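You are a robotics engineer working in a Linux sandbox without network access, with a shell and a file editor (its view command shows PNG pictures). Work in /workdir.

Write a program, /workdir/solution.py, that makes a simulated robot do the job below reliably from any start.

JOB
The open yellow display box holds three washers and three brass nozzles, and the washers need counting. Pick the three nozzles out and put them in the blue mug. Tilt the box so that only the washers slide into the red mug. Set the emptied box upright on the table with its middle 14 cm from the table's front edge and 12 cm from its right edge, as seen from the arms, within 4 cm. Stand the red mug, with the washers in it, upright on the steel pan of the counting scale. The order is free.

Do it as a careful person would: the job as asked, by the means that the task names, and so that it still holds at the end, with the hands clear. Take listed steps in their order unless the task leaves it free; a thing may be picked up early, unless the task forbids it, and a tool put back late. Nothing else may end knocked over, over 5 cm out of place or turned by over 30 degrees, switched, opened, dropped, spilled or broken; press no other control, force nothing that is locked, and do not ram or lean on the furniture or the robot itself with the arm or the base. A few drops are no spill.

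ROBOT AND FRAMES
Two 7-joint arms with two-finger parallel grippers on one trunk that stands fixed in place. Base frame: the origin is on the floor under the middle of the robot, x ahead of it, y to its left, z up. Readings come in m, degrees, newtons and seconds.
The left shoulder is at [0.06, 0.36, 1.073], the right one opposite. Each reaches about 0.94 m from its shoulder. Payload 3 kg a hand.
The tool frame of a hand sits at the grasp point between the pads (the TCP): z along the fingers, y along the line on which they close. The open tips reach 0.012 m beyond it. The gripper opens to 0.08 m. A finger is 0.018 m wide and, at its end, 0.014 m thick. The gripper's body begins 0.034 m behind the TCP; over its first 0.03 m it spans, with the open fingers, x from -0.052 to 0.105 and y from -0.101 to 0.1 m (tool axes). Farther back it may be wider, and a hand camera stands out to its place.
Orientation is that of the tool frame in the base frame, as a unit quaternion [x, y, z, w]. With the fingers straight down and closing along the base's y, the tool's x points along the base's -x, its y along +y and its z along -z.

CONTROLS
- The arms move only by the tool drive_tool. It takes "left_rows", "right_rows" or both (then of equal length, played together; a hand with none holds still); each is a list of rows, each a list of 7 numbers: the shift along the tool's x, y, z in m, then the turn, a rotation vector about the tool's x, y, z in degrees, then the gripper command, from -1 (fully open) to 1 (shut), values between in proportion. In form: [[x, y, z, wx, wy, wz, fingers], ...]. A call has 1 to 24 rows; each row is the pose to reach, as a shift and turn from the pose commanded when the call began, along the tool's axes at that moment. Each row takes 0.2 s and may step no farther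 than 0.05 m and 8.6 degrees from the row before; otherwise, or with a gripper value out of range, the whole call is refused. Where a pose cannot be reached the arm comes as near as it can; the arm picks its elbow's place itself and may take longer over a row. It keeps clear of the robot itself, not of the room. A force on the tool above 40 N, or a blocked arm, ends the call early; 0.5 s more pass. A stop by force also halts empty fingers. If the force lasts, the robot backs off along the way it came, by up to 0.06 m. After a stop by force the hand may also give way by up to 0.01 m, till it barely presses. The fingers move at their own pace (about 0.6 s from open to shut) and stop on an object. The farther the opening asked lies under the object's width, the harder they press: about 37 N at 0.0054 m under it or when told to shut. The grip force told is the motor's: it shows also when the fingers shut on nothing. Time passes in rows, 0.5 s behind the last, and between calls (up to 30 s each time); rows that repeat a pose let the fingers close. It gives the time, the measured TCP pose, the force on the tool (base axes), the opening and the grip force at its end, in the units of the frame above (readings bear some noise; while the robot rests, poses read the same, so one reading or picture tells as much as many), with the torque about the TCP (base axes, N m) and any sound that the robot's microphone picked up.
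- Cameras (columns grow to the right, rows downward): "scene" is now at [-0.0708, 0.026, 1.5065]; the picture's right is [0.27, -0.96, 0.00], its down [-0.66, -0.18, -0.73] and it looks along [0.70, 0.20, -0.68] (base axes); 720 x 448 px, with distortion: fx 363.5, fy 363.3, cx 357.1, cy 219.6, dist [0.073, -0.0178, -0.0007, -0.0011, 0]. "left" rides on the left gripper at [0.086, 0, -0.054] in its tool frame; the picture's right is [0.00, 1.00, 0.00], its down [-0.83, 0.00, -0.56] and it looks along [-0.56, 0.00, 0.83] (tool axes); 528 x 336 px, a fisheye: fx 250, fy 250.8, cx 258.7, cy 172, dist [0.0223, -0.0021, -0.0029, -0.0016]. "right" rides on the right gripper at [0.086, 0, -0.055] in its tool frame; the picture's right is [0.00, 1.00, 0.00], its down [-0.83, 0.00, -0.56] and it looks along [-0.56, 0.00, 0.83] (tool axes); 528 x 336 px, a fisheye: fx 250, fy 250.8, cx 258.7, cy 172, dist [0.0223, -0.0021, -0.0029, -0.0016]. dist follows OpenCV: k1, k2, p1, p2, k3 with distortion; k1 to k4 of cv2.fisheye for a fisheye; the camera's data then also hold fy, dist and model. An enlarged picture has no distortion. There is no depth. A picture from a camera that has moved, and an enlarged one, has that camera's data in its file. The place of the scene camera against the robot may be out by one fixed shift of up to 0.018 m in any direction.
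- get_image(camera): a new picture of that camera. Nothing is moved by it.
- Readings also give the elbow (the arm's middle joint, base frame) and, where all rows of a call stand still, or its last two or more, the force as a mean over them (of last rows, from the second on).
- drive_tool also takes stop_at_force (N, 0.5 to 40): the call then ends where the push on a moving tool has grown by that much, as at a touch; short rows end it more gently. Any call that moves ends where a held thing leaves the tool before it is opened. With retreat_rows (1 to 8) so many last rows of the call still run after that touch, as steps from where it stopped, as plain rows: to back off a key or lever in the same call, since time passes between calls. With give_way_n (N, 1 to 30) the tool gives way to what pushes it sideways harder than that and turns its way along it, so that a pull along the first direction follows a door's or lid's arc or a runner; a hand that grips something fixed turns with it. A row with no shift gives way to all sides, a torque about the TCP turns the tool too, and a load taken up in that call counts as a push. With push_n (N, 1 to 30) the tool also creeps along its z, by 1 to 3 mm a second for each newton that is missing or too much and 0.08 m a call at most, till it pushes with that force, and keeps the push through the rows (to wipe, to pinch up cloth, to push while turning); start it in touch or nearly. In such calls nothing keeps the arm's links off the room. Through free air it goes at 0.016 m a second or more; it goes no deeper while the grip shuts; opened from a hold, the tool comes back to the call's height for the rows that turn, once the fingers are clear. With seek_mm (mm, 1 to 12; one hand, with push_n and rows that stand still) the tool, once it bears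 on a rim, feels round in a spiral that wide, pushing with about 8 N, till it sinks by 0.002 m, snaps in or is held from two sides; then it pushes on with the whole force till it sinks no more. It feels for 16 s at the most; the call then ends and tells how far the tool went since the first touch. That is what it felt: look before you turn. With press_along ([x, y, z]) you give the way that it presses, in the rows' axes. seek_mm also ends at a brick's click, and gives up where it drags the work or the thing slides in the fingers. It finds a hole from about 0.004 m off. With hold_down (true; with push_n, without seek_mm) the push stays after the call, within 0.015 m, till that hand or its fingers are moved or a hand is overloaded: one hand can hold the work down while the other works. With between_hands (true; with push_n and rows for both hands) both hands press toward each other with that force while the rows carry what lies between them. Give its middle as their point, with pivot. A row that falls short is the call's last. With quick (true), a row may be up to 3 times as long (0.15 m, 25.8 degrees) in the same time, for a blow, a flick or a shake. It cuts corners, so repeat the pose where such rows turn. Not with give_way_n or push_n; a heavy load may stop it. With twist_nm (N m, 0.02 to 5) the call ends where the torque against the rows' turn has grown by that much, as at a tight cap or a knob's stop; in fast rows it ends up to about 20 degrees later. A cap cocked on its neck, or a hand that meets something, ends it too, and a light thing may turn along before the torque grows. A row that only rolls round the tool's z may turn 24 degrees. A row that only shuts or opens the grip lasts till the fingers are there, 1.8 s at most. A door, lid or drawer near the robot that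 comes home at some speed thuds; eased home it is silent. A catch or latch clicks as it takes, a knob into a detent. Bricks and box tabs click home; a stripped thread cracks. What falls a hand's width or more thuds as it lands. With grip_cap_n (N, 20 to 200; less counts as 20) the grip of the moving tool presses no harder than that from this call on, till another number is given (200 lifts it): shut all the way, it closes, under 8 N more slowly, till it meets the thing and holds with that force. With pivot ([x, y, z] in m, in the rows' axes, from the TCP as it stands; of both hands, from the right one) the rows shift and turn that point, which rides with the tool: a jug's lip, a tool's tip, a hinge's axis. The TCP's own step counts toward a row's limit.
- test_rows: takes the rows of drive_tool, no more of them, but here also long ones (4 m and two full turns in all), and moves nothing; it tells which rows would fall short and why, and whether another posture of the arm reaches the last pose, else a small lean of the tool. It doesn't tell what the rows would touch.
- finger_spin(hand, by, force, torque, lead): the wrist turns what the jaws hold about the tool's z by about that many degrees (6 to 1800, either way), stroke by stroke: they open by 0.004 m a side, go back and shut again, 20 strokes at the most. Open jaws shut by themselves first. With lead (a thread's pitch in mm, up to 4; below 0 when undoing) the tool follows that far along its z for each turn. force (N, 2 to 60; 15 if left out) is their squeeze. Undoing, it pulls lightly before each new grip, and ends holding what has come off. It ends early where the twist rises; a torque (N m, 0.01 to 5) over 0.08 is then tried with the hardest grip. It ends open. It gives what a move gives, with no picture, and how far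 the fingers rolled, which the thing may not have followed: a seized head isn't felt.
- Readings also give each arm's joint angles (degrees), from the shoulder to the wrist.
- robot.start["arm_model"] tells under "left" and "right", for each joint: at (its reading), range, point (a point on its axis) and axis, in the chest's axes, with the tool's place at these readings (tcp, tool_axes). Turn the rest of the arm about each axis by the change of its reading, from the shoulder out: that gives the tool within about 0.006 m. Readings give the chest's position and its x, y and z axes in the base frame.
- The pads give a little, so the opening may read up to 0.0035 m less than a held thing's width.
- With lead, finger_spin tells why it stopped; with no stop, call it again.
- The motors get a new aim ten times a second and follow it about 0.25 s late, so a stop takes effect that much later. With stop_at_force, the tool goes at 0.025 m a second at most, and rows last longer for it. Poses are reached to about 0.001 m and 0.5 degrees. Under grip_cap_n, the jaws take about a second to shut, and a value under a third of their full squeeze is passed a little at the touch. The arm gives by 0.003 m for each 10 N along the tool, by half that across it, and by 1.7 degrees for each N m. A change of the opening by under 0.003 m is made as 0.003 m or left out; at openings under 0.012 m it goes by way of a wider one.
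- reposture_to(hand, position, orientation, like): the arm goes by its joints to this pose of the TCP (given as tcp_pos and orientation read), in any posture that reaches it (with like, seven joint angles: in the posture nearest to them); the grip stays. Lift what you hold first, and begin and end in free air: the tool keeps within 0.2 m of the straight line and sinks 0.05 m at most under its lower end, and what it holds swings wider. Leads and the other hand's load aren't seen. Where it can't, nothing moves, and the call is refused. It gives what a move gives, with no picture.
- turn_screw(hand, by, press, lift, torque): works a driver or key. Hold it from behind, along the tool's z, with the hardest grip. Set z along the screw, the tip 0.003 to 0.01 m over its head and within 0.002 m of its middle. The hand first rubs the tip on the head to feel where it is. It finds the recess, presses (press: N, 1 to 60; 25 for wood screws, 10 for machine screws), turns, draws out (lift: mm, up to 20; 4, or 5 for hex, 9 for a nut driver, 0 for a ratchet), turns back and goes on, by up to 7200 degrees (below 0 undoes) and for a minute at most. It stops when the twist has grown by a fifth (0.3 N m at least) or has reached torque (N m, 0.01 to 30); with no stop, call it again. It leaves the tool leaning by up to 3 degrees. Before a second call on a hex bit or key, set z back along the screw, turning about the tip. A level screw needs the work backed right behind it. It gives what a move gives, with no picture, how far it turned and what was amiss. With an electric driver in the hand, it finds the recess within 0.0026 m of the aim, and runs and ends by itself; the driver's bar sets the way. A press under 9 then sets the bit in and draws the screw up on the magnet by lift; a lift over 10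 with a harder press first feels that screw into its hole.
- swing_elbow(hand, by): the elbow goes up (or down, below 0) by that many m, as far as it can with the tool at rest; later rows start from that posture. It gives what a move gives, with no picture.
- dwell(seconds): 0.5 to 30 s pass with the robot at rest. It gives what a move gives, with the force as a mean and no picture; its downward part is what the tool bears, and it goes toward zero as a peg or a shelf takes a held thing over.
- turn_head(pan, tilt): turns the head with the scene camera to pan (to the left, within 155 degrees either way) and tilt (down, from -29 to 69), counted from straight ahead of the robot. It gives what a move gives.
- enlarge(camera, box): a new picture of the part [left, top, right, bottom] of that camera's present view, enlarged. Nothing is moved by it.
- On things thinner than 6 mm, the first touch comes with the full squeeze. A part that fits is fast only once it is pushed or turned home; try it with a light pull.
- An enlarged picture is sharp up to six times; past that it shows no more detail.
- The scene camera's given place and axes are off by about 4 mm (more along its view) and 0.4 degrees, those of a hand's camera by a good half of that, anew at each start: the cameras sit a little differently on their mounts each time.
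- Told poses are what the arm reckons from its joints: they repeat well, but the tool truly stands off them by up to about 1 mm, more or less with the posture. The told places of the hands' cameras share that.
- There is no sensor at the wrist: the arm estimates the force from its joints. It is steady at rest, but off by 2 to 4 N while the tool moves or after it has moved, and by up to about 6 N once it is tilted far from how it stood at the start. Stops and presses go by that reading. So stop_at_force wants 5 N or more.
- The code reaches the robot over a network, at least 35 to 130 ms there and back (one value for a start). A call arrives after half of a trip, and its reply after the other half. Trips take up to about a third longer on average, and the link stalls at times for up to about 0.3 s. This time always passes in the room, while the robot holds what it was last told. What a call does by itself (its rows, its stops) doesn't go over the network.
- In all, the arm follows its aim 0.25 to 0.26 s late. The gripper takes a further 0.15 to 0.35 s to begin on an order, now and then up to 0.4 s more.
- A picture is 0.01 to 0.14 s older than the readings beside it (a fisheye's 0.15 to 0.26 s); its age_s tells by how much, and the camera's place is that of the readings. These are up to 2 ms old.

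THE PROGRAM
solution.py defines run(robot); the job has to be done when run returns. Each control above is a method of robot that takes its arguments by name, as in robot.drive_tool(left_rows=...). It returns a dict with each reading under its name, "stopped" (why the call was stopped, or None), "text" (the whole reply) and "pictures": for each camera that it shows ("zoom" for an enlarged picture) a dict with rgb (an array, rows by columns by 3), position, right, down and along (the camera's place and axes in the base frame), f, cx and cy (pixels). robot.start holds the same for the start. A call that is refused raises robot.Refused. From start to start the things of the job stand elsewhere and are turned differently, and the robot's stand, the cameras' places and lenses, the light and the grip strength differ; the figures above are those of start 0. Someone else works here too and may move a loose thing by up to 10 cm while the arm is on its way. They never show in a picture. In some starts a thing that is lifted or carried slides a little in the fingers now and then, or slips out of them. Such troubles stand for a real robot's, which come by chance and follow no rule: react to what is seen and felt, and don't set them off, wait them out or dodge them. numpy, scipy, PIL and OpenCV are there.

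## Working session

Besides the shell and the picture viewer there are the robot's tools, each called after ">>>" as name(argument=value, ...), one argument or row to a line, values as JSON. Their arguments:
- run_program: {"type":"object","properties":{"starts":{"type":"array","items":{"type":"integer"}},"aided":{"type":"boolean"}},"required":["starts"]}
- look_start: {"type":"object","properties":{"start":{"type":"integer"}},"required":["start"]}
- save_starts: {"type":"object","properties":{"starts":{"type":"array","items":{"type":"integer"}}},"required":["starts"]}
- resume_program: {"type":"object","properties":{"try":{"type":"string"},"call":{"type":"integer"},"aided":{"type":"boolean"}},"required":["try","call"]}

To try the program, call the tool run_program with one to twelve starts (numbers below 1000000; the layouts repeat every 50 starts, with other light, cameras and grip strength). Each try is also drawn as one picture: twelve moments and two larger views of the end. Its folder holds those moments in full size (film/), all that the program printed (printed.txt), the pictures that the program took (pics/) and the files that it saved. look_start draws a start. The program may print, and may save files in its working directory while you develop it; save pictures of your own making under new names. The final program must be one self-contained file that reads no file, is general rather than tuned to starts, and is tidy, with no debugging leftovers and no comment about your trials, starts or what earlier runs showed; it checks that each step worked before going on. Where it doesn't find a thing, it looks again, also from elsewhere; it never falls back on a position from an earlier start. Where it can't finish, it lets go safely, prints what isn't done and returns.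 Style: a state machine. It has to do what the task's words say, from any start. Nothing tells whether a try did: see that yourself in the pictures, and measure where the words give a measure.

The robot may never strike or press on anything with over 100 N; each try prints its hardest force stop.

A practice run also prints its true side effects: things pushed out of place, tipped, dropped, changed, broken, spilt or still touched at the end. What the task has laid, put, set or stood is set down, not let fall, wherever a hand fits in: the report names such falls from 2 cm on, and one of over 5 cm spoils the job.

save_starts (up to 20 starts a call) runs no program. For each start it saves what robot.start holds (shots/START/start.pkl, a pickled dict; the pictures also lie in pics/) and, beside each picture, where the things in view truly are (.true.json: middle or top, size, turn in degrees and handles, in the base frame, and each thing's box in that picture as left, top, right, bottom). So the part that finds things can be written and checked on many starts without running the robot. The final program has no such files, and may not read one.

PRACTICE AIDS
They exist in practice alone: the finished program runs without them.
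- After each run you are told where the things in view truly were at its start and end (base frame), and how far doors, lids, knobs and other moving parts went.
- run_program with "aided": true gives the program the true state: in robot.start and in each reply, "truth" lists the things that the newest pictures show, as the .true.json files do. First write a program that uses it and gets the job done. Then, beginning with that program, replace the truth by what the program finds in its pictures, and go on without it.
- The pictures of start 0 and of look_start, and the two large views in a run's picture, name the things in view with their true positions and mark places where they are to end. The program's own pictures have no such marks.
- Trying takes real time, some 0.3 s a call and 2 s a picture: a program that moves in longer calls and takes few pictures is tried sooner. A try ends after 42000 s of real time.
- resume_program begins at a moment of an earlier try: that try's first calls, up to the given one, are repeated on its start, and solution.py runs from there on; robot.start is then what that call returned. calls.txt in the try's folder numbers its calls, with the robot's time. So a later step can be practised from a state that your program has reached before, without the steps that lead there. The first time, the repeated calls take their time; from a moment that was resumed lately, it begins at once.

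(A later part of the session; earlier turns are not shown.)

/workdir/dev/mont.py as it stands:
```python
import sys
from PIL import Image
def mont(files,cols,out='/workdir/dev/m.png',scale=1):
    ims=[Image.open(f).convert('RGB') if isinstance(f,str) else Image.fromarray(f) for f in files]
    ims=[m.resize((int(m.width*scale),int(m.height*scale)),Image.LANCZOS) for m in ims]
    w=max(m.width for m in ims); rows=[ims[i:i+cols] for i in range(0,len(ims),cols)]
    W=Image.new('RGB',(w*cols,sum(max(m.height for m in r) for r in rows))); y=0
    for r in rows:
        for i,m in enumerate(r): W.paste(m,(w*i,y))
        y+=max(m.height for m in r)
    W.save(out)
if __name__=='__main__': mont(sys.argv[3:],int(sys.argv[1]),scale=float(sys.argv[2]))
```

```bash
cd /workdir && cat src/d_1.py src/d_2.py src/d_3.py
```

```text
# ---------------------------------------------------------------- finding the things

WORK_AREA = (np.array([0.6, 0.1]), np.array([0.4, 0.6]))


def find_corner(picture):
    """The table's front right corner, with x away from the front edge and y away from the right one."""
    patch = Patch([0.45, -0.2], 0.36, 0.004)
    table = np.nanmedian(picture.sample(picture.red, Patch([0.5, 0], (0.15, 0.25), 0.01).points(TABLE_Z)))
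    warmth = ramp(picture.sample(picture.red, patch.points(TABLE_Z)), table - 0.17, table - 0.02)

    def edges(first, last):
        return [lambda x, y: (first <= x) & (x <= last) & (0 <= y) & (y <= 0.16),
                lambda x, y: (first <= y) & (y <= last) & (0 <= x) & (x <= 0.16)]

    yaws = np.arange(-20, 21, 1.0)
    scores = []
    for yaw in yaws:
        front, right = (patch.mean_over(warmth, inside, 0.18, yaw) - patch.mean_over(warmth, outside, 0.18, yaw)
                        for inside, outside in zip(edges(0.001, 0.017), edges(-0.017, -0.001)))
        scores.append(np.sqrt(np.maximum(front, 0) * np.maximum(right, 0)))
    corner, score = patch.best(scores, yaws, TABLE_Z)
    DEBUG['score'] = score
    return corner if score > 0.3 else None


def box_outline(box, camera):
    """Points on the box's outline as the camera sees it, and the outward directions there."""
    half = np.r_[BOX_HALF, BOX_HEIGHT / 2]
    points, outward = [], []
    for along, first, second in product(range(3), (-1, 1), (-1, 1)):
        edge, one, other = np.roll(np.eye(3), -along, axis=0) * [[1], [first], [second]]
        local = (one + other + np.linspace(-0.9, 0.9, 15)[:, None] * edge) * half + half[2] * UP
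        sight = local - box.inverse().place(camera)
        if (sight[0] @ one) * (sight[0] @ other) < 0:
            across = np.cross(sight, edge)
            across *= (np.sign(across @ (one + other)) / np.linalg.norm(across, axis=1))[:, None]
            points.append(local)
            outward.append(across @ box.axes.T)
    return np.vstack(points), np.vstack(outward)


def fit_box(picture, box, frame, freedom):
    """Fits the box's outline to the edge of the yellow; None if too little of it is seen.

    The freedom tells how far it may be shifted along (m) and turned about (degrees) the frame's axes.
    """
    def moved(by):
        by = by * freedom
        return frame @ Pose(by[:3], Rotation.from_rotvec(by[3:], degrees=True).as_matrix()) @ frame.inverse() @ box

    by = np.zeros(6)
    for reach in (0.014, 0.007, 0.004):
        local, outward = box_outline(moved(by), picture.position)
        offsets = np.arange(-reach, reach, 0.0004)
        probes = moved(by).place(local)[:, None] + offsets[:, None] * outward[:, None]
        yellow = ramp(picture.sample(picture.yellow, probes), 0.24, 0.56)
        drop = np.nan_to_num(-gaussian_filter1d(yellow, 2, axis=1, order=1) / 0.2)
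        clear = drop.max(axis=1) > 0.5
        if clear.sum() < 12:
            return None
        edge = probes[np.arange(len(local)), drop.argmax(axis=1)]

        def misses(by):
            return np.r_[((moved(by).place(local) - edge) * outward).sum(axis=1)[clear] / 0.0007, by]
        by = least_squares(misses, by, loss="soft_l1").x
    seen = np.isfinite(yellow).all(axis=1).sum()
    DEBUG['fit'] = (np.abs(misses(by)[:-6]) < 2).sum(), seen
    return moved(by) if (np.abs(misses(by)[:-6]) < 2).sum() > max(12, 0.5 * seen) else None


def find_box(picture, near=None):
    """The upright box: the one rectangle of its size that is yellow at both its foot and its rim."""
    patch = Patch(*WORK_AREA, 0.004) if near is None else Patch(near.point, 0.22, 0.004)
    yellow = np.minimum(*(ramp(picture.sample(picture.yellow, patch.points(TABLE_Z + z)), 0.3, 0.52)
                          for z in (0, BOX_HEIGHT)))
    yaws = np.arange(-90, 90, 5.0)
    box, score = patch.best([patch.mean_over(yellow, band(BOX_HALF, -0.03, -0.001), 0.12, yaw)
                             - patch.mean_over(yellow, band(BOX_HALF, 0.001, 0.015), 0.12, yaw)
                             for yaw in yaws], yaws, TABLE_Z)
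    DEBUG['score'] = score
    if score < 0.9:
        return None
    box = fit_box(picture, box, box, np.array([0.02, 0.02, 0.0005, 0, 0, 20]))
    return box and upright(at_height(box.point, TABLE_Z), box.yaw)


def rim_scores(picture, patch, z):
    """For each place, how much of a mug's dark rim runs round it at that height; 1 at the most."""
    light = picture.sample(picture.light, patch.points(z))

    def arcs(x, y):
        return (np.abs(np.hypot(x, y) - MUG_RADIUS) < 0.0011) & (np.abs(y) < 0.2 * np.abs(x))

    scores = []
    for way in np.arange(0, 180, 22.5):
        down, right, _ = 0.004 / patch.step * heading(way)
        sides = [cv2.warpAffine(light, np.array([[1, 0, sign * right], [0, 1, sign * down]]), light.shape[::-1],
                                borderValue=np.nan) for sign in (-1, 1)]
        darker = (np.minimum(*sides) + np.mean(sides, axis=0)) / 2 - light
        scores.append(patch.mean_over(np.tanh(darker / 0.15), arcs, 0.046, way))
    return np.mean(scores, axis=0)


def mug_looks(picture, foot, colour):
    """How much of the colour shows on the wall or the handle of a mug standing there, and the handle's way."""
    strength = (np.minimum(picture.red, picture.red - picture.yellow + 0.2) if colour == "red"
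                else 0.2 - 0.75 * (picture.red + picture.yellow))
    turns = np.arange(0, 360, 5.0)
    ways = heading(turns)[:, None]
    wall = foot + MUG_INNER * ways + np.linspace(0.01, 0.065, 8)[:, None] * UP
    wall = wall[((picture.position - wall)[:, 0] * ways[:, 0]).sum(axis=1) > 0.01]
    bow = foot + HANDLE_BOW[:, :1] * ways + HANDLE_BOW[:, 1:] * UP
    sight = picture.position - bow
    rising = [bow + sight * share * (foot[2] + MUG_HEIGHT - bow[..., 2:]) / sight[..., 2:] for share in (0, 0.5, 1)]
    sinking = [bow - sight * share * (bow[..., 2:] - foot[2]) / sight[..., 2:] for share in (0.3, 0.6, 1)]
    apart = np.linalg.norm((np.array(rising + sinking) - foot)[..., :2], axis=-1).min(axis=0) > MUG_RADIUS
    on_wall, on_bow = (np.nan_to_num(ramp(picture.sample(strength, points), 0.28, 0.5) / 2 + 0.5)
                       for points in (wall, bow))
    on_bow = gaussian_filter1d((on_bow * apart).mean(axis=1), 1, mode="wrap")
    DEBUG['bow'] = on_bow.max()
    return (max(on_bow.max(), on_wall.sum() / max(on_wall.size, 80)),
            turns[on_bow.argmax()] if on_bow.max() > 0.4 else None)


def find_mug(picture, colour, near=None):
    """The upright mug of that colour, by its rim. One that is still where it was need not show its colour."""
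    z = TABLE_Z if near is None else near.foot[2]
    rim = z + MUG_HEIGHT - 0.002
    patch = Patch(*WORK_AREA, 0.0015) if near is None else Patch(near.foot, 0.2, 0.0015)
    scores = np.max([rim_scores(picture, patch, rim + off) for off in (-0.004, 0.004)], axis=0)
    DEBUG['c'] = []
    for _ in range(4):
        place, _ = patch.best([scores], [0], z)
        scores[np.linalg.norm(patch.points(z) - place.point, axis=-1) < MUG_RADIUS] = 0
        fine = Patch(place.point, 0.06, 0.0007)
        place, score = fine.best([rim_scores(picture, fine, rim + off) - 15 * abs(off)
                                  for off in np.linspace(-0.006, 0.006, 7)], np.zeros(7), z)
        strength, handle = mug_looks(picture, place.point, colour)
        DEBUG['c'].append((place.point, score, strength))
        unmoved = near is not None and level_distance(place.point, near.foot) < 0.02
        if score > 0.35 and (unmoved or strength > 0.3):
            return Mug(place.point, handle)
    return None


def find_pan(picture):
    """The top of the scale's pan: a smooth rectangle, brighter than all around it. Its x points away."""
    patch = Patch(*WORK_AREA, 0.004)
    light = picture.sample(picture.light, patch.points(PAN_Z))
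    bright = np.maximum(light - np.nanmedian(light), 0)
    rough = np.minimum(np.hypot(*np.gradient(light)), 0.1)
    yaws = np.arange(-90, 90, 3.0)
    pan, score = patch.best([patch.mean_over(bright, band(PAN_HALF, -0.03, 0.002), 0.18, yaw)
                             - patch.mean_over(bright, band(PAN_HALF, 0.006, 0.02), 0.18, yaw)
                             - 5 * patch.mean_over(rough, band(PAN_HALF, -0.1, -0.015), 0.18, yaw)
                             for yaw in yaws], yaws, PAN_Z)
    DEBUG['score'] = score; DEBUG['im'] = light
    return pan if score > 0.15 else None


# What shows where on a nozzle, from the middle of its tip: (cue, height, shape, weight).
UPRIGHT_TIP, LYING_TIP = ring(0, 0.005), block(-0.009, 0.009, 0.004)
LYING_HEXAGON = block(-NOZZLE_GRIP, NOZZLE_HEX - NOZZLE_GRIP, 0.009)
LYING_FLANKS = band((0.01, 0.005), 0.002, 0.007)
NOZZLE_IN_BOX = ([("not yellow", NOZZLE_GRIP, UPRIGHT_TIP, 1), ("not yellow", NOZZLE_GRIP, ring(0.008, 0.013), -0.4)],
                 [("not yellow", NOZZLE_LYING, LYING_TIP, 0.9), ("not yellow", NOZZLE_LYING, LYING_FLANKS, -0.4),
                  ("edges", NOZZLE_LYING, block(-NOZZLE_GRIP - 0.002, -0.014, 0.013), 0.15)])
NOZZLE_ON_TABLE = ([("yellow", 0.01, ring(0, 0.0105), 0.9), ("yellow", 0.01, ring(0.016, 0.021), -0.5),
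                    ("yellow", NOZZLE_GRIP, UPRIGHT_TIP, -0.4), ("bright", NOZZLE_GRIP, UPRIGHT_TIP, 0.2)],
                   [("yellow", NOZZLE_LYING, LYING_HEXAGON, 0.7), ("yellow", NOZZLE_LYING, LYING_FLANKS, -0.2),
                    ("bright", NOZZLE_LYING, LYING_TIP, 0.6), ("bright", NOZZLE_LYING, LYING_FLANKS, -0.1)])


def nozzle_cues(picture, spot):
    """Images from -1 to 1 of what sets a nozzle off from the box's floor or from the table."""
    scale = picture.focal[0] / np.linalg.norm(picture.position - spot)
    light = np.nan_to_num(picture.light)
    pale = cv2.GaussianBlur(np.nan_to_num(ramp(picture.yellow, 0.72, 0.5), nan=-1), (0, 0), 0.0005 * scale)
    raised = cv2.morphologyEx(light, cv2.MORPH_TOPHAT, disk(0.03 * scale))
    DEBUG['pale'] = cv2.morphologyEx(pale, cv2.MORPH_OPEN, disk(0.0098 * scale))
    return {"yellow": ramp(picture.yellow - np.nanmedian(picture.yellow), 0.12, 0.3),
            "not yellow": cv2.morphologyEx(pale, cv2.MORPH_OPEN, disk(0.0098 * scale)),
            "bright": np.minimum(ramp(raised, 0.05, 0.25), ramp(picture.yellow, 0.7, 0.45)),
            "edges": ramp(np.hypot(*np.gradient(picture.light)) * scale, 0, 100)}


def find_nozzles(pictures, patch, floor, looks, possible):
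    """The nozzles on that floor which show at the same place in two of the pictures.

    possible(points) tells where a part of one can be at all.
    """
    ways = np.arange(0, 360, 10.0)
    places = patch.points(floor)
    scores = []
    for picture in pictures:
        cues = nozzle_cues(picture, at_height(patch.middle, floor))
        views = {(cue, z): picture.sample(cues[cue], patch.points(floor + z)) for cue, z, _, _ in sum(looks, [])}
        scores.append([sum(weight * patch.mean_over(views[cue, z], shape, 0.04, way) for cue, z, shape, weight in look)
                       for look, way in [(looks[0], 0)] + [(looks[1], way) for way in ways]])
    second, first = np.sort(scores, axis=0)[-2:]
    scores = (0.75 * second + 0.25 * first) * possible(places)
    scores[1:] *= [possible(places - (NOZZLE_GRIP - 0.003) * heading(way)) for way in ways]
    nozzles = []
    DEBUG['n'] = [float(scores.max())]
    while len(nozzles) < COUNT and scores.max() > 0.86:
        pose, row, column = np.unravel_index(scores.argmax(), scores.shape)
        nozzle = Nozzle(places[row, column], ways[pose - 1] if pose else None)
        nozzles.append(nozzle)
        tip, hexagon = (np.linalg.norm(places - part, axis=-1) for part in (nozzle.foot, nozzle.hexagon))
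        scores[:, (tip < 0.014) | (hexagon < 0.014)] = 0
        for score, way in zip(scores[1:], ways):
            score[np.linalg.norm(places - 0.027 * heading(way) - nozzle.hexagon, axis=-1) < 0.016] = 0
        DEBUG['n'].append(float(scores.max()))
    return nozzles


def nozzles_in_box(pictures, box):
    def inside(points):
        return (np.abs(box.inverse().place(points)[..., :2]) < BOX_HALF - 0.006).all(axis=-1)
    return find_nozzles(pictures, Patch(box.point, 0.11, 0.001), TABLE_Z + BOX_FLOOR, NOZZLE_IN_BOX, inside)


def nozzles_on_table(pictures, middle, solids):
    def free(points):
        flat = points.reshape(-1, 3)
        return np.min([solid.distance(flat) for solid in solids], axis=0).reshape(points.shape[:-1]) > 0.002
    return find_nozzles(pictures, Patch(middle, 0.16, 0.0013), TABLE_Z, NOZZLE_ON_TABLE, free)


def find_washers(picture, middle, half, floor, least):
    """The places of the washers that lie flat on that floor, by their outer and inner edges."""
    patch = Patch(middle, half, 0.0006)
    points = patch.points(floor + WASHER_THICK)
    slopes = np.array([np.gradient(cv2.GaussianBlur(picture.sample(image, points), (0, 0), 1))
                       for image in (picture.light, picture.yellow)])
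    scores = np.zeros((2, *points.shape[:2]))
    for way in np.arange(0, 180, 15.0):
        across, along = (np.hypot(*np.tensordot(heading(turn)[:2], slopes, (0, 1))) for turn in (way, way + 90))
        edge = np.tanh((across - 1.5 * along) / 0.03)
        for score, radius in zip(scores, (WASHER_RADIUS, WASHER_RADIUS / 2)):
            score += patch.mean_over(edge, lambda x, y: ring(radius - 0.0007, radius + 0.0007)(x, y)
                                     & (np.abs(y) < 0.15 * np.abs(x)), 0.014, way) / 12
    scores = scores.min(axis=0)
    washers = []
    DEBUG['w'] = []
    for _ in range(COUNT + 1):
        place, score = patch.best([scores], [0], floor)
        DEBUG['w'].append(score)
        if score < least:
            break
        washers.append(place.point)
        scores[np.linalg.norm(points - place.point, axis=-1) < 0.005] = 0
    return washers


def camera_shift(pictures, tools, box):
    """How far the camera sits off its place, in tool axes, from where the box shows from different sides."""
    fits = [fit_box(picture, box, box, np.array([0.02, 0.02, 0.02, 0, 0, 20])) for picture in pictures]
    if not all(fits):
        return None
    terms = np.vstack([np.c_[np.eye(3)[:, :2], -tool.axes] for tool in tools])
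    return np.linalg.lstsq(terms, np.concatenate([fit.point - TABLE_Z * UP for fit in fits]), rcond=None)[0][2:]


def brass_in(picture, mug):
    """The share of the mug's floor that nozzles cover, as seen from above."""
    patch = Patch(mug.foot, MUG_INNER, 0.001)
    yellow = picture.sample(picture.yellow, patch.points(mug.foot[2] + 0.025))
    inside = np.linalg.norm(patch.offsets, axis=-1) < MUG_INNER - 0.003
    return float(np.mean(yellow[inside] > np.nanpercentile(yellow[inside], 15) + 0.17))
```

```bash
cd /workdir && cat src/e_job.py; cat dev/aid_log.py
```

```text
# ---------------------------------------------------------------- grips and paths for the things

@dataclass
class WallGrip:
    """The tool in the box's frame, and the signs of the corner that lies opposite."""
    tool: Pose
    corner: np.ndarray


def wall_grips(for_pouring):
    """Pinches on a wall: in its middle to carry, or near its end and leaning off the spout to pour."""
    for wall, side in product((0, 90, 180, 270), (-90, 90)):
        out, along = heading(wall).round(), heading(wall + side).round()
        half = np.r_[BOX_HALF, 0]
        point = out * (half - BOX_WALL / 2) + (BOX_HEIGHT - 0.011) * UP + for_pouring * along * (half - 0.03)
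        yield WallGrip(tool_pose(point, wall - side, -15 * for_pouring), -(out + along))


class Pour:
    """Poses of the box that tilt it over one corner, with that corner's lip over the mug."""
    READY, BRINK, EMPTY = 50, 80, 122

    def __init__(self, corner, mug, toward):
        self.lip = corner * np.r_[BOX_HALF, 0] + BOX_HEIGHT * UP
        self.hinge = heading(bearing(corner) + 90)
        self.yaw = toward - bearing(corner)
        self.spot = mug.rim - 0.02 * heading(toward)
        self.toward = toward

    def box_at(self, tilt, spot=None, yaw=None):
        axes = rotation(UP, self.yaw if yaw is None else yaw) @ rotation(self.hinge, tilt)
        cosine = np.cos(np.radians(tilt))
        height = self.spot[2] + 0.011 + cosine * (BOX_HEIGHT + 0.008 if cosine > 0 else 0.014)
        return Pose(at_height(self.spot if spot is None else spot, height) - axes @ self.lip, axes)

    def approach(self, box):
        """From level above the box's place to the first tilt at the mug."""
        start = box.place(self.lip)
        turn = wrapped(self.yaw - box.yaw)
        steps = max(level_distance(start, self.spot) / 0.02, np.hypot(turn, self.READY) / 4)
        return [self.box_at(self.READY * t, start + t * (self.spot - start), box.yaw + t * turn)
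                for t in np.r_[0, eased(int(1.5 * steps) + 1)]]

    def tilting(self, first, last, step):
        return [self.box_at(tilt) for tilt in np.linspace(first, last, int(abs(last - first) / step) + 1)]


def hand_clearance(tool, opening, solids):
    return clearance(tool.place(np.vstack([finger_points(opening), HAND_POINTS])), solids)


# ---------------------------------------------------------------- the job

class Job:
    MOST_SETBACKS = 12

    def __init__(self, robot):
        self.robot = robot
        state = robot.dwell(seconds=0.5)
        self.left, self.right = Arm(robot, "left", state), Arm(robot, "right", state)
        self.corner = self.pan = self.box = None
        self.mugs = {"red": None, "blue": None}
        self.nozzles_in = 0

    def run(self):
        state = self.survey
        while state:
            state = state()

    def solids(self, but=()):
        parts = {"scale": [scale_solid(self.pan)], "box": box_solids(self.box),
                 **{colour: mug.solids() for colour, mug in self.mugs.items()}}
        return [solid for name, part in parts.items() if name not in but for solid in part]

    def other(self, arm):
        return self.right if arm is self.left else self.left

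    def park(self, arm):
        goal = tool_pose([0.42, 0.5 * arm.side, 1.12], 0)
        if np.linalg.norm(arm.pose.point - goal.point) > 0.02:
            arm.go(goal)

    def view(self, arm, target, height, slant, yaws=None):
        outward = arm.outward(target)
        yaws = yaws or [outward + turn * arm.side for turn in (0, -45, -90, 45, -135, -180)]
        goal = arm.easiest(view_pose(target, yaw, height, slant) for yaw in yaws)
        arm.open(FULL_OPENING)
        arm.go(goal)
        return arm.picture()

    def survey(self):
        self.right.go(tool_pose([0.5, -0.2, 1.08], 0, 15))
        self.left.go(tool_pose([0.5, 0.25, 1.08], 0, 15))
        pictures = [self.right.picture(), self.left.picture()]
        self.robot.get_image(camera="scene")
        self.corner = find_corner(pictures[0])
        self.box = find_box(pictures[0])
        self.mugs = {colour: find_mug(pictures[1], colour) for colour in self.mugs}
        self.left.go(tool_pose([0.68, 0.17, 1.08], 0, 5))
        self.pan = find_pan(self.left.picture())
        return self.fetch_box

    def work_spot(self):
        best, best_score = None, -np.inf
        for x, y in product(np.arange(0.09, 0.3, 0.01), np.arange(0.11, 0.3, 0.01)):
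            spot = upright(self.corner.place([x, y, 0]), self.corner.yaw)
            reach = level_distance(spot.point, self.left.shoulder)
            room = clearance(spot.place(BOX_POINTS), self.solids(but=["box"]))
            score = min(room, 0.14) - 3 * max(reach - 0.73, 0) - 0.1 * np.hypot(x - 0.17, y - 0.12)
            if score > best_score:
                best, best_score = spot, score
        return best

    def take_box(self, arm, grip):
        arm.open(0.03)
        arm.go((self.box @ grip.tool).shifted(0.08 * UP))
        self.box = find_box(arm.picture(), self.box)
        tool = self.box @ grip.tool
        arm.follow(arm.through([tool.shifted(0.04 * UP), tool], 0.6))
        arm.grasp(0.001, 0.006)
        arm.picture()

    def set_down(self, arm, tool, opening):
        arm.move(tool.shifted(0.01 * UP), 0.5)
        touched = arm.feel(tool.shifted(-0.008 * UP))
        arm.open(opening)
        arm.move(arm.pose.shifted(0.05 * UP))

    def fetch_box(self):
        arm = self.right
        self.park(self.left)
        self.box = find_box(self.view(arm, self.box.place(BOX_HEIGHT * UP), 0.22, 15, [90, 45, 135]), self.box)
        spot = self.work_spot()
        best, best_score = None, -np.inf
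        for grip in wall_grips(False):
            start, end = self.box @ grip.tool, spot @ grip.tool
            room = min(hand_clearance(tool, 0.03, self.solids(but=["box"])) for tool in (start, end))
            ease = arm.ease(arm.route(start) + arm.line(start, end))
            score = min(room, 0.03) * 1000 + min(ease, 30) - 100 * np.hypot(*grip.tool.point[:2])
            if score > best_score:
                best, best_score = grip, score
        self.take_box(arm, best)
        end = spot @ best.tool
        arm.follow(arm.through([arm.pose.shifted(0.015 * UP), end.shifted(0.015 * UP)], 0.5))
        arm.picture()
        self.set_down(arm, end, 0.03)
        self.box = spot
        self.park(arm)
        return self.move_nozzle

    def move_nozzle(self):
        arm = self.left
        wide = self.view(arm, self.box.place(BOX_HEIGHT * UP), 0.2, 15, [-90, -135, -45])
        self.box = find_box(wide, self.box)
        nozzles = find_nozzles(arm.close_up(wide, self.box.place(BOX_POINTS)), self.box)
        if not nozzles:
            return self.pour
        best, best_score = None, -np.inf
        for nozzle, yaw in product(nozzles, range(-180, 60, 15)):
            tool = tool_pose(nozzle.foot + 0.035 * UP, yaw)
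            solids = self.solids() + [s for other in nozzles if other is not nozzle for s in other.solids()]
            near = clearance(tool.place(finger_points(0.03)), solids)
            room = clearance(tool.place(HAND_POINTS), solids)
            score = min(near, 0.015) + min(room, 0.02) - 1e-5 * abs(yaw + 90) + 0.01 * nozzle.foot[1]
            if score > best_score:
                best, best_score = (nozzle, yaw), score
        nozzle, yaw = best
        arm.open(0.03)
        arm.go(tool_pose(nozzle.foot + 0.1 * UP, yaw))
        nozzle = min(find_nozzles(arm.picture(), self.box), key=lambda n: level_distance(n.foot, nozzle.foot))
        tool = tool_pose(nozzle.foot + 0.035 * UP, yaw)
        arm.follow(arm.through([tool.shifted(0.04 * UP), tool], 0.6))
        arm.grasp(0.004, 0.014)
        arm.picture()
        mug = self.mugs["blue"]
        slot = [-60, 180, 60][self.nozzles_in]
        yaw = wrapped(slot, -60, 180)
        lean = -6 * np.cos(np.radians(slot - yaw))
        z = mug.rim[2] + 0.06
        try:
            arm.follow(arm.through([tool_pose(at_height(tool.point, z), best[1]), tool_pose(at_height(mug.rim, z), yaw)], 0.7))
        except Setback as trouble:
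            print("TROUBLE", trouble, arm.state["stopped"], arm.pose.point)
            self.view(arm, at_height(arm.pose.point, TABLE_Z), 0.3, 15)
            return self.move_nozzle
        mug = self.mugs["blue"] = find_mug(arm.picture(), "blue", mug)
        tool = tool_pose(mug.rim + 0.006 * heading(slot), yaw, lean)
        tool = tool.shifted(0.029 * tool.axes[:, 2])
        arm.follow(arm.through([tool.shifted(0.075 * UP), tool.shifted(0.045 * UP)], 0.6))
        touched = arm.feel(tool)
        arm.open(arm.width + 0.008)
        arm.move(arm.pose.shifted(0.08 * UP), 0.6)
        self.nozzles_in += 1
        wide = self.view(arm, mug.rim, 0.15, 8)
        arm.close_up(wide, mug.rim + MUG_RADIUS * heading(np.arange(0, 360, 45)))
        return self.move_nozzle

    def plan_pour(self, arm, grips):
        mug, solids = self.mugs["red"], self.solids(but=["box"])
        best, best_score = None, -np.inf
        for grip in grips:
            tool = self.box @ grip.tool
            room = hand_clearance(tool, 0.03, solids)
            angles, ease = arm.linkage.follow(arm.angles, arm.route(tool) + arm.line(tool, tool.shifted(0.1 * UP)))
            if room < 0.005 or angles is None:
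                continue
            for turn in (-90, -105, -75, -120, -60, 90, 105, 75, 120):
                pour = Pour(grip.corner, mug, arm.outward(mug.foot) + turn)
                path = [box @ grip.tool for box in pour.approach(self.box)[::2] + pour.tilting(pour.READY, pour.EMPTY, 6)]
                free = min(clearance(pose.place(HAND_POINTS), solids) for pose in path[::2])
                score = (min(ease, arm.linkage.follow(angles, path)[1], 40) + 1000 * min(room, free, 0.025)
                         - 0.03 * abs(wrapped(pour.yaw - self.box.yaw)) - 10 * (turn > 0))
                if score > best_score:
                    best, best_score = (grip, pour), score
        return best

    def pour(self):
        arm = self.left
        self.mugs["red"] = find_mug(self.view(arm, self.mugs["red"].rim, 0.17, 25), "red", self.mugs["red"])
        mug = self.mugs["red"]
        grip, pour = self.plan_pour(arm, wall_grips(True))
        self.take_box(arm, grip)
        path = [box @ grip.tool for box in pour.approach(self.box)]
        arm.follow(arm.line(arm.pose, path[0], 0.5) + path[1:])
        arm.picture()
        arm.follow([box @ grip.tool for box in pour.tilting(pour.READY, pour.BRINK, 4)])
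        arm.picture()
        self.robot.get_image(camera="scene")
        self.right.go(tool_pose([0.6, -0.3, 1.15], 75, -10))
        self.right.close_up(self.right.picture(), mug.rim + 0.1 * heading(np.arange(0, 360, 45)))
        for first, last in ((80, 98), (98, 104), (104, 110), (110, 116), (116, 122)):
            arm.follow([box @ grip.tool for box in pour.tilting(first, last, 1.5)])
        arm.picture()
        self.park(self.right)
        mark = upright(self.corner.place(np.r_[BOX_MARK, 0]), self.box.yaw)
        back = pour.tilting(pour.EMPTY, pour.READY, 5) + pour.approach(mark)[::-1]
        arm.follow([box @ grip.tool for box in back])
        arm.picture()
        self.set_down(arm, mark @ grip.tool, 0.03)
        self.box = mark
        wide = self.view(arm, self.box.place(BOX_HEIGHT * UP), 0.2, 15, [-90, -135, -45])
        arm.close_up(wide, self.box.place(BOX_POINTS))
        wide = self.view(arm, mug.rim, 0.15, 3)
        arm.close_up(wide, mug.rim + MUG_RADIUS * heading(np.arange(0, 360, 45)))
        return self.carry_mug

    def carry_mug(self):
        arm = self.left
        mug = self.mugs["red"] = find_mug(self.view(arm, self.mugs["red"].rim, 0.17, 25), "red", self.mugs["red"])
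        solids = self.solids(but=["red"])
        best, best_score = None, -np.inf
        for at, side in product(range(0, 360, 15), (-90, 90)):
            if abs(wrapped(at - mug.handle)) < 45:
                continue
            tool = tool_pose(mug.rim + 0.039 * heading(at) - 0.012 * UP, at + side)
            score = (1000 * min(hand_clearance(tool, 0.03, solids), 0.03) + min(arm.ease(arm.route(tool)), 30)
                     - 0.05 * abs(wrapped(at - arm.outward(self.pan.point) - 180)) - 0.05 * abs(wrapped(at + side + 90)))
            if score > best_score:
                best, best_score = (at, side), score
        at, side = best
        grip = tool_pose(0.039 * heading(at) + (MUG_HEIGHT - 0.012) * UP, at + side)
        arm.open(0.03)
        arm.go(grip.shifted(mug.foot + 0.08 * UP))
        mug = find_mug(arm.picture(), "red", mug)
        tool = grip.shifted(mug.foot)
        arm.follow(arm.through([tool.shifted(0.04 * UP), tool], 0.6))
        arm.grasp(0.002, 0.009)
        arm.picture()
        lifted = tool.shifted(0.105 * UP)
        outward = arm.outward(self.pan.point)
        ends = [upright(self.pan.point - back * heading(outward), wrapped(outward + 180 + turn - at)) @ grip
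                for back in (0, 0.015, 0.03) for turn in (0, 30, -30, 60, -60)]
        end = next(end for end in ends if arm.ease(arm.through([lifted, end.shifted(0.025 * UP), end, end.shifted(0.05 * UP)])) > 15)
        arm.follow(arm.through([lifted, end.shifted(0.025 * UP)], 0.5))
        arm.picture()
        self.set_down(arm, end, 0.03)
        wide = self.view(arm, (end @ grip.inverse()).point + MUG_HEIGHT * UP, 0.15, 45)
        self.park(arm)
        return None


def run(robot):
    Job(robot).run()


# development wrapper: logs every call with the truth
import pickle as _pickle
TRUTH = globals().get('TRUTH', {})
class _Proxy:
    def __init__(s, robot):
        s._r = robot; s.start = robot.start; s.Refused = robot.Refused; s.log = []; s.state = None
        TRUTH['start'] = robot.start.get('truth'); s._note('start', {}, robot.start)
    def _note(s, name, kw, r):
        if 'truth' in r:
            TRUTH['now'] = r['truth']
            for t in r['truth']: TRUTH[t['name']] = t
        import inspect
        who = [f.function for f in inspect.stack(0)[2:9]]
        s.log.append(dict(call=name, kw=kw, who=who, **{k: v for k, v in r.items() if k not in ('pictures', 'arm_model')},
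                          pics={c: {k: v for k, v in p.items() if k != 'rgb'} for c, p in r.get('pictures', {}).items()}))
        if name != 'start':
            m = [l[:130] for l in r['text'].split('\n') if name not in ('get_image', 'enlarge') and not l.startswith(('left_', 'right_', 'chest', 'head', 'clock')) and 'allow' not in l and 'as much as was asked' not in l]
            if m: print('   note', len(s.log) - 1, r.get('clock'), m)
    def __getattr__(s, name):
        def call(**kw):
            r = getattr(s._r, name)(**kw); s._note(name, kw, r); return r
        return call
_run = run
def run(robot):
    p = _Proxy(robot)
    try: _run(p)
    finally: _pickle.dump(p.log, open('log.pkl', 'wb'))
```

```bash
cd /workdir && cat dev/data.py dev/truthobj.py dev/t_in.py dev/t_obs.py; ls runs | head -50; ls runs/009_start* | head -30; ls shots | head -60
```

```text
import pickle,glob,os,json,numpy as np
from PIL import Image
NS={}
def load_src(*extra):
    import types,sys
    m=types.ModuleType('sol'); m.DEBUG={}; sys.modules['sol']=m
    fs=['src/a_head.py','src/b_arm.py','src/c_pic.py']+sorted(glob.glob('/workdir/src/d_*.py'))+list(extra)
    for f in fs:
        f=os.path.join('/workdir',f); exec(compile(open(f).read(),f,'exec'),m.__dict__)
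    return m
def shots(run):
    L=pickle.load(open(run+'/log.pkl','rb')); S=None; known={}; F=sorted(glob.glob(run+'/pics/*.png'))
    for i,e in enumerate(L):
        if 'left_tcp_pos' in e: S=e
        for t in e.get('truth') or []: known[t['name']]=t
        if e['call'] in('get_image','enlarge','start'):
            for c,p in e['pics'].items():
                f=next((f for f in F if f.endswith('_'+c+'.png')),None)
                if f is None: continue
                F.remove(f); j=json.load(open(f[:-3]+'json')); assert np.allclose(j['position'],p['position'],atol=2e-4),(f,i)
                yield dict(run=run,i=i,cam=c,file=f,meta=p,truth=e.get('truth'),known=dict(known),who=[w for w in e['who'] if w not in('call','run','_run','<module>')],state=S,kw=e['kw'])
def pic(m,s):
    h=hand(s)
    return m.Picture(dict(s['meta'],rgb=np.array(Image.open(s['file']).convert('RGB'))),[tool(m,s).place(p) for p in m.hand_in_view(s['state'][h+'_gripper_width'])])
def hand(s): return s['cam'] if s['cam']!='zoom' else s['kw']['camera']
def tool(m,s): h=hand(s); return m.Pose(np.array(s['state'][h+'_tcp_pos']),m.Rotation.from_quat(s['state'][h+'_orientation']).as_matrix())
def show(a,lo,hi): return np.repeat((np.clip(np.nan_to_num((a-lo)/(hi-lo),nan=0.5),0,1)*255).astype(np.uint8)[...,None],3,2)
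def things(s,n): return [t for t in s['truth'] or [] if t['name']==n]
RUNS=sorted(r for r in glob.glob('/workdir/runs/00[789]_*') if os.path.exists(r+'/log.pkl') and r[-6:] not in('start2','start6') or '009' in r)
from data import *
def tbox(m,t): return m.upright(m.at_height(t['centre'],t['foot_top_z'][0]),m.wrapped(t['yaw']+90,0,180))
def tmug(m,t):
    a=m.bearing(np.array(t['handles'][0])-t['centre']); return m.Mug(m.at_height(np.array(t['centre'])-0.016*m.heading(a),t['foot_top_z'][0]),a)
def tcorner(m,s): return np.array(s['known']['packing table']['centre'])*[1,1,0]-[0.5,0.82,-0.74]
import sys,time; sys.path.insert(0,'/workdir/dev')
from truthobj import *
from mont import mont
m=load_src(); ims=[]
for r in RUNS:
    S=list(shots(r)); line=r[-7:]
    for k,s in enumerate(S):
        if s['cam']!='zoom' or hand(s)!='left': continue
        p=pic(m,s); G=[tmug(m,t) for t in things(s,'enamel mug')]; g=min(G,key=lambda g:m.level_distance(g.foot,p.position)) if G else None
        if g and m.level_distance(g.foot,p.position)<0.04:
            g=m.find_mug(pic(m,S[k-1]),'red',g) or g
            line+=f" b{m.brass_in(p,g):.2f}"
            if 'pour' in s['who']:
                w=m.find_washers(p,g.foot,0.045,0.744); line+=f" w{np.round(m.DEBUG['w'],2)} {[t['tilt'] for t in things(s,'washer')]}"; ims.append(s['file'])
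        elif 'pour' in s['who']:
            w=m.find_washers(p,things(s,'display box')[0]['centre'],0.09,0.744); line+=f" box{np.round(m.DEBUG['w'],2)}"
    print(line)
mont(ims,5,scale=0.55)
import sys,time; sys.path.insert(0,'/workdir/dev')
from truthobj import *
from mont import mont
m=load_src(); ims=[]
for r in RUNS:
    S=list(shots(r)); line=r[-7:]
    s=S[7]; p=pic(m,s); t=tbox(m,things(s,'display box')[0]); b=m.fit_box(p,t,t,np.array([.02,.02,.02,0,0,20])); e=(t.point-b.point)@tool(m,s).axes
    k=[k for k,s in enumerate(S) if s['cam']=='zoom' and hand(s)=='right'][0]
    s0=S[k-5]; L=lambda s:m.Pose(np.array(s['state']['left_tcp_pos']),m.Rotation.from_quat(s['state']['left_orientation']).as_matrix())
    held=L(s0).inverse()@tbox(m,things(s0,'display box')[0])
    for s in S[k-1:k+1]:
        p=pic(m,s); p.position+=tool(m,s).axes@e
        g=min((tmug(m,t) for t in things(s,'enamel mug')),key=lambda g:g.foot[1])
        f=m.find_mug(p,'red',m.Mug(g.foot+[0.03,0,0])); line+=f" mug {f and ((f.foot-g.foot)[:2]*1000).round()} {m.DEBUG['c'][-1][1]:.2f}"
        box=L(s)@held; m.DEBUG['fit']=None; b=m.fit_box(p,box,L(s),np.array([.01,0,.01,0,5,0]))
        line+=f" box {b and round(np.linalg.norm(b.place(m.BOX_POINTS)-box.place(m.BOX_POINTS),axis=1).max()*1000,1)} {m.DEBUG['fit'] and np.array(m.DEBUG['fit'])} |"
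    ims.append(s['file']); print(line)
mont(ims,5,scale=0.55)
003_start0
004_start0
005_start0
006_start0
007_start0
008_start1
008_start2
008_start3
008_start4
008_start5
008_start6
008_start7
008_start8
009_start10
009_start11
009_start12
009_start13
009_start14
009_start2
009_start6
009_start9
010_start15
010_start16
010_start17
010_start18
010_start19
010_start20
runs/009_start10:
calls.txt
film
film.png
log.pkl
pics
printed.txt
solution.py

runs/009_start11:
calls.txt
film
film.png
log.pkl
pics
printed.txt
solution.py

runs/009_start12:
calls.txt
film
film.png
log.pkl
pics
printed.txt
solution.py

runs/009_start13:
calls.txt
film
0
1
10
11
12
13
14
15
16
17
18
19
2
20
21
22
23
24
25
26
27
28
29
3
30
31
32
33
34
35
36
37
38
39
4
5
6
7
8
9
```

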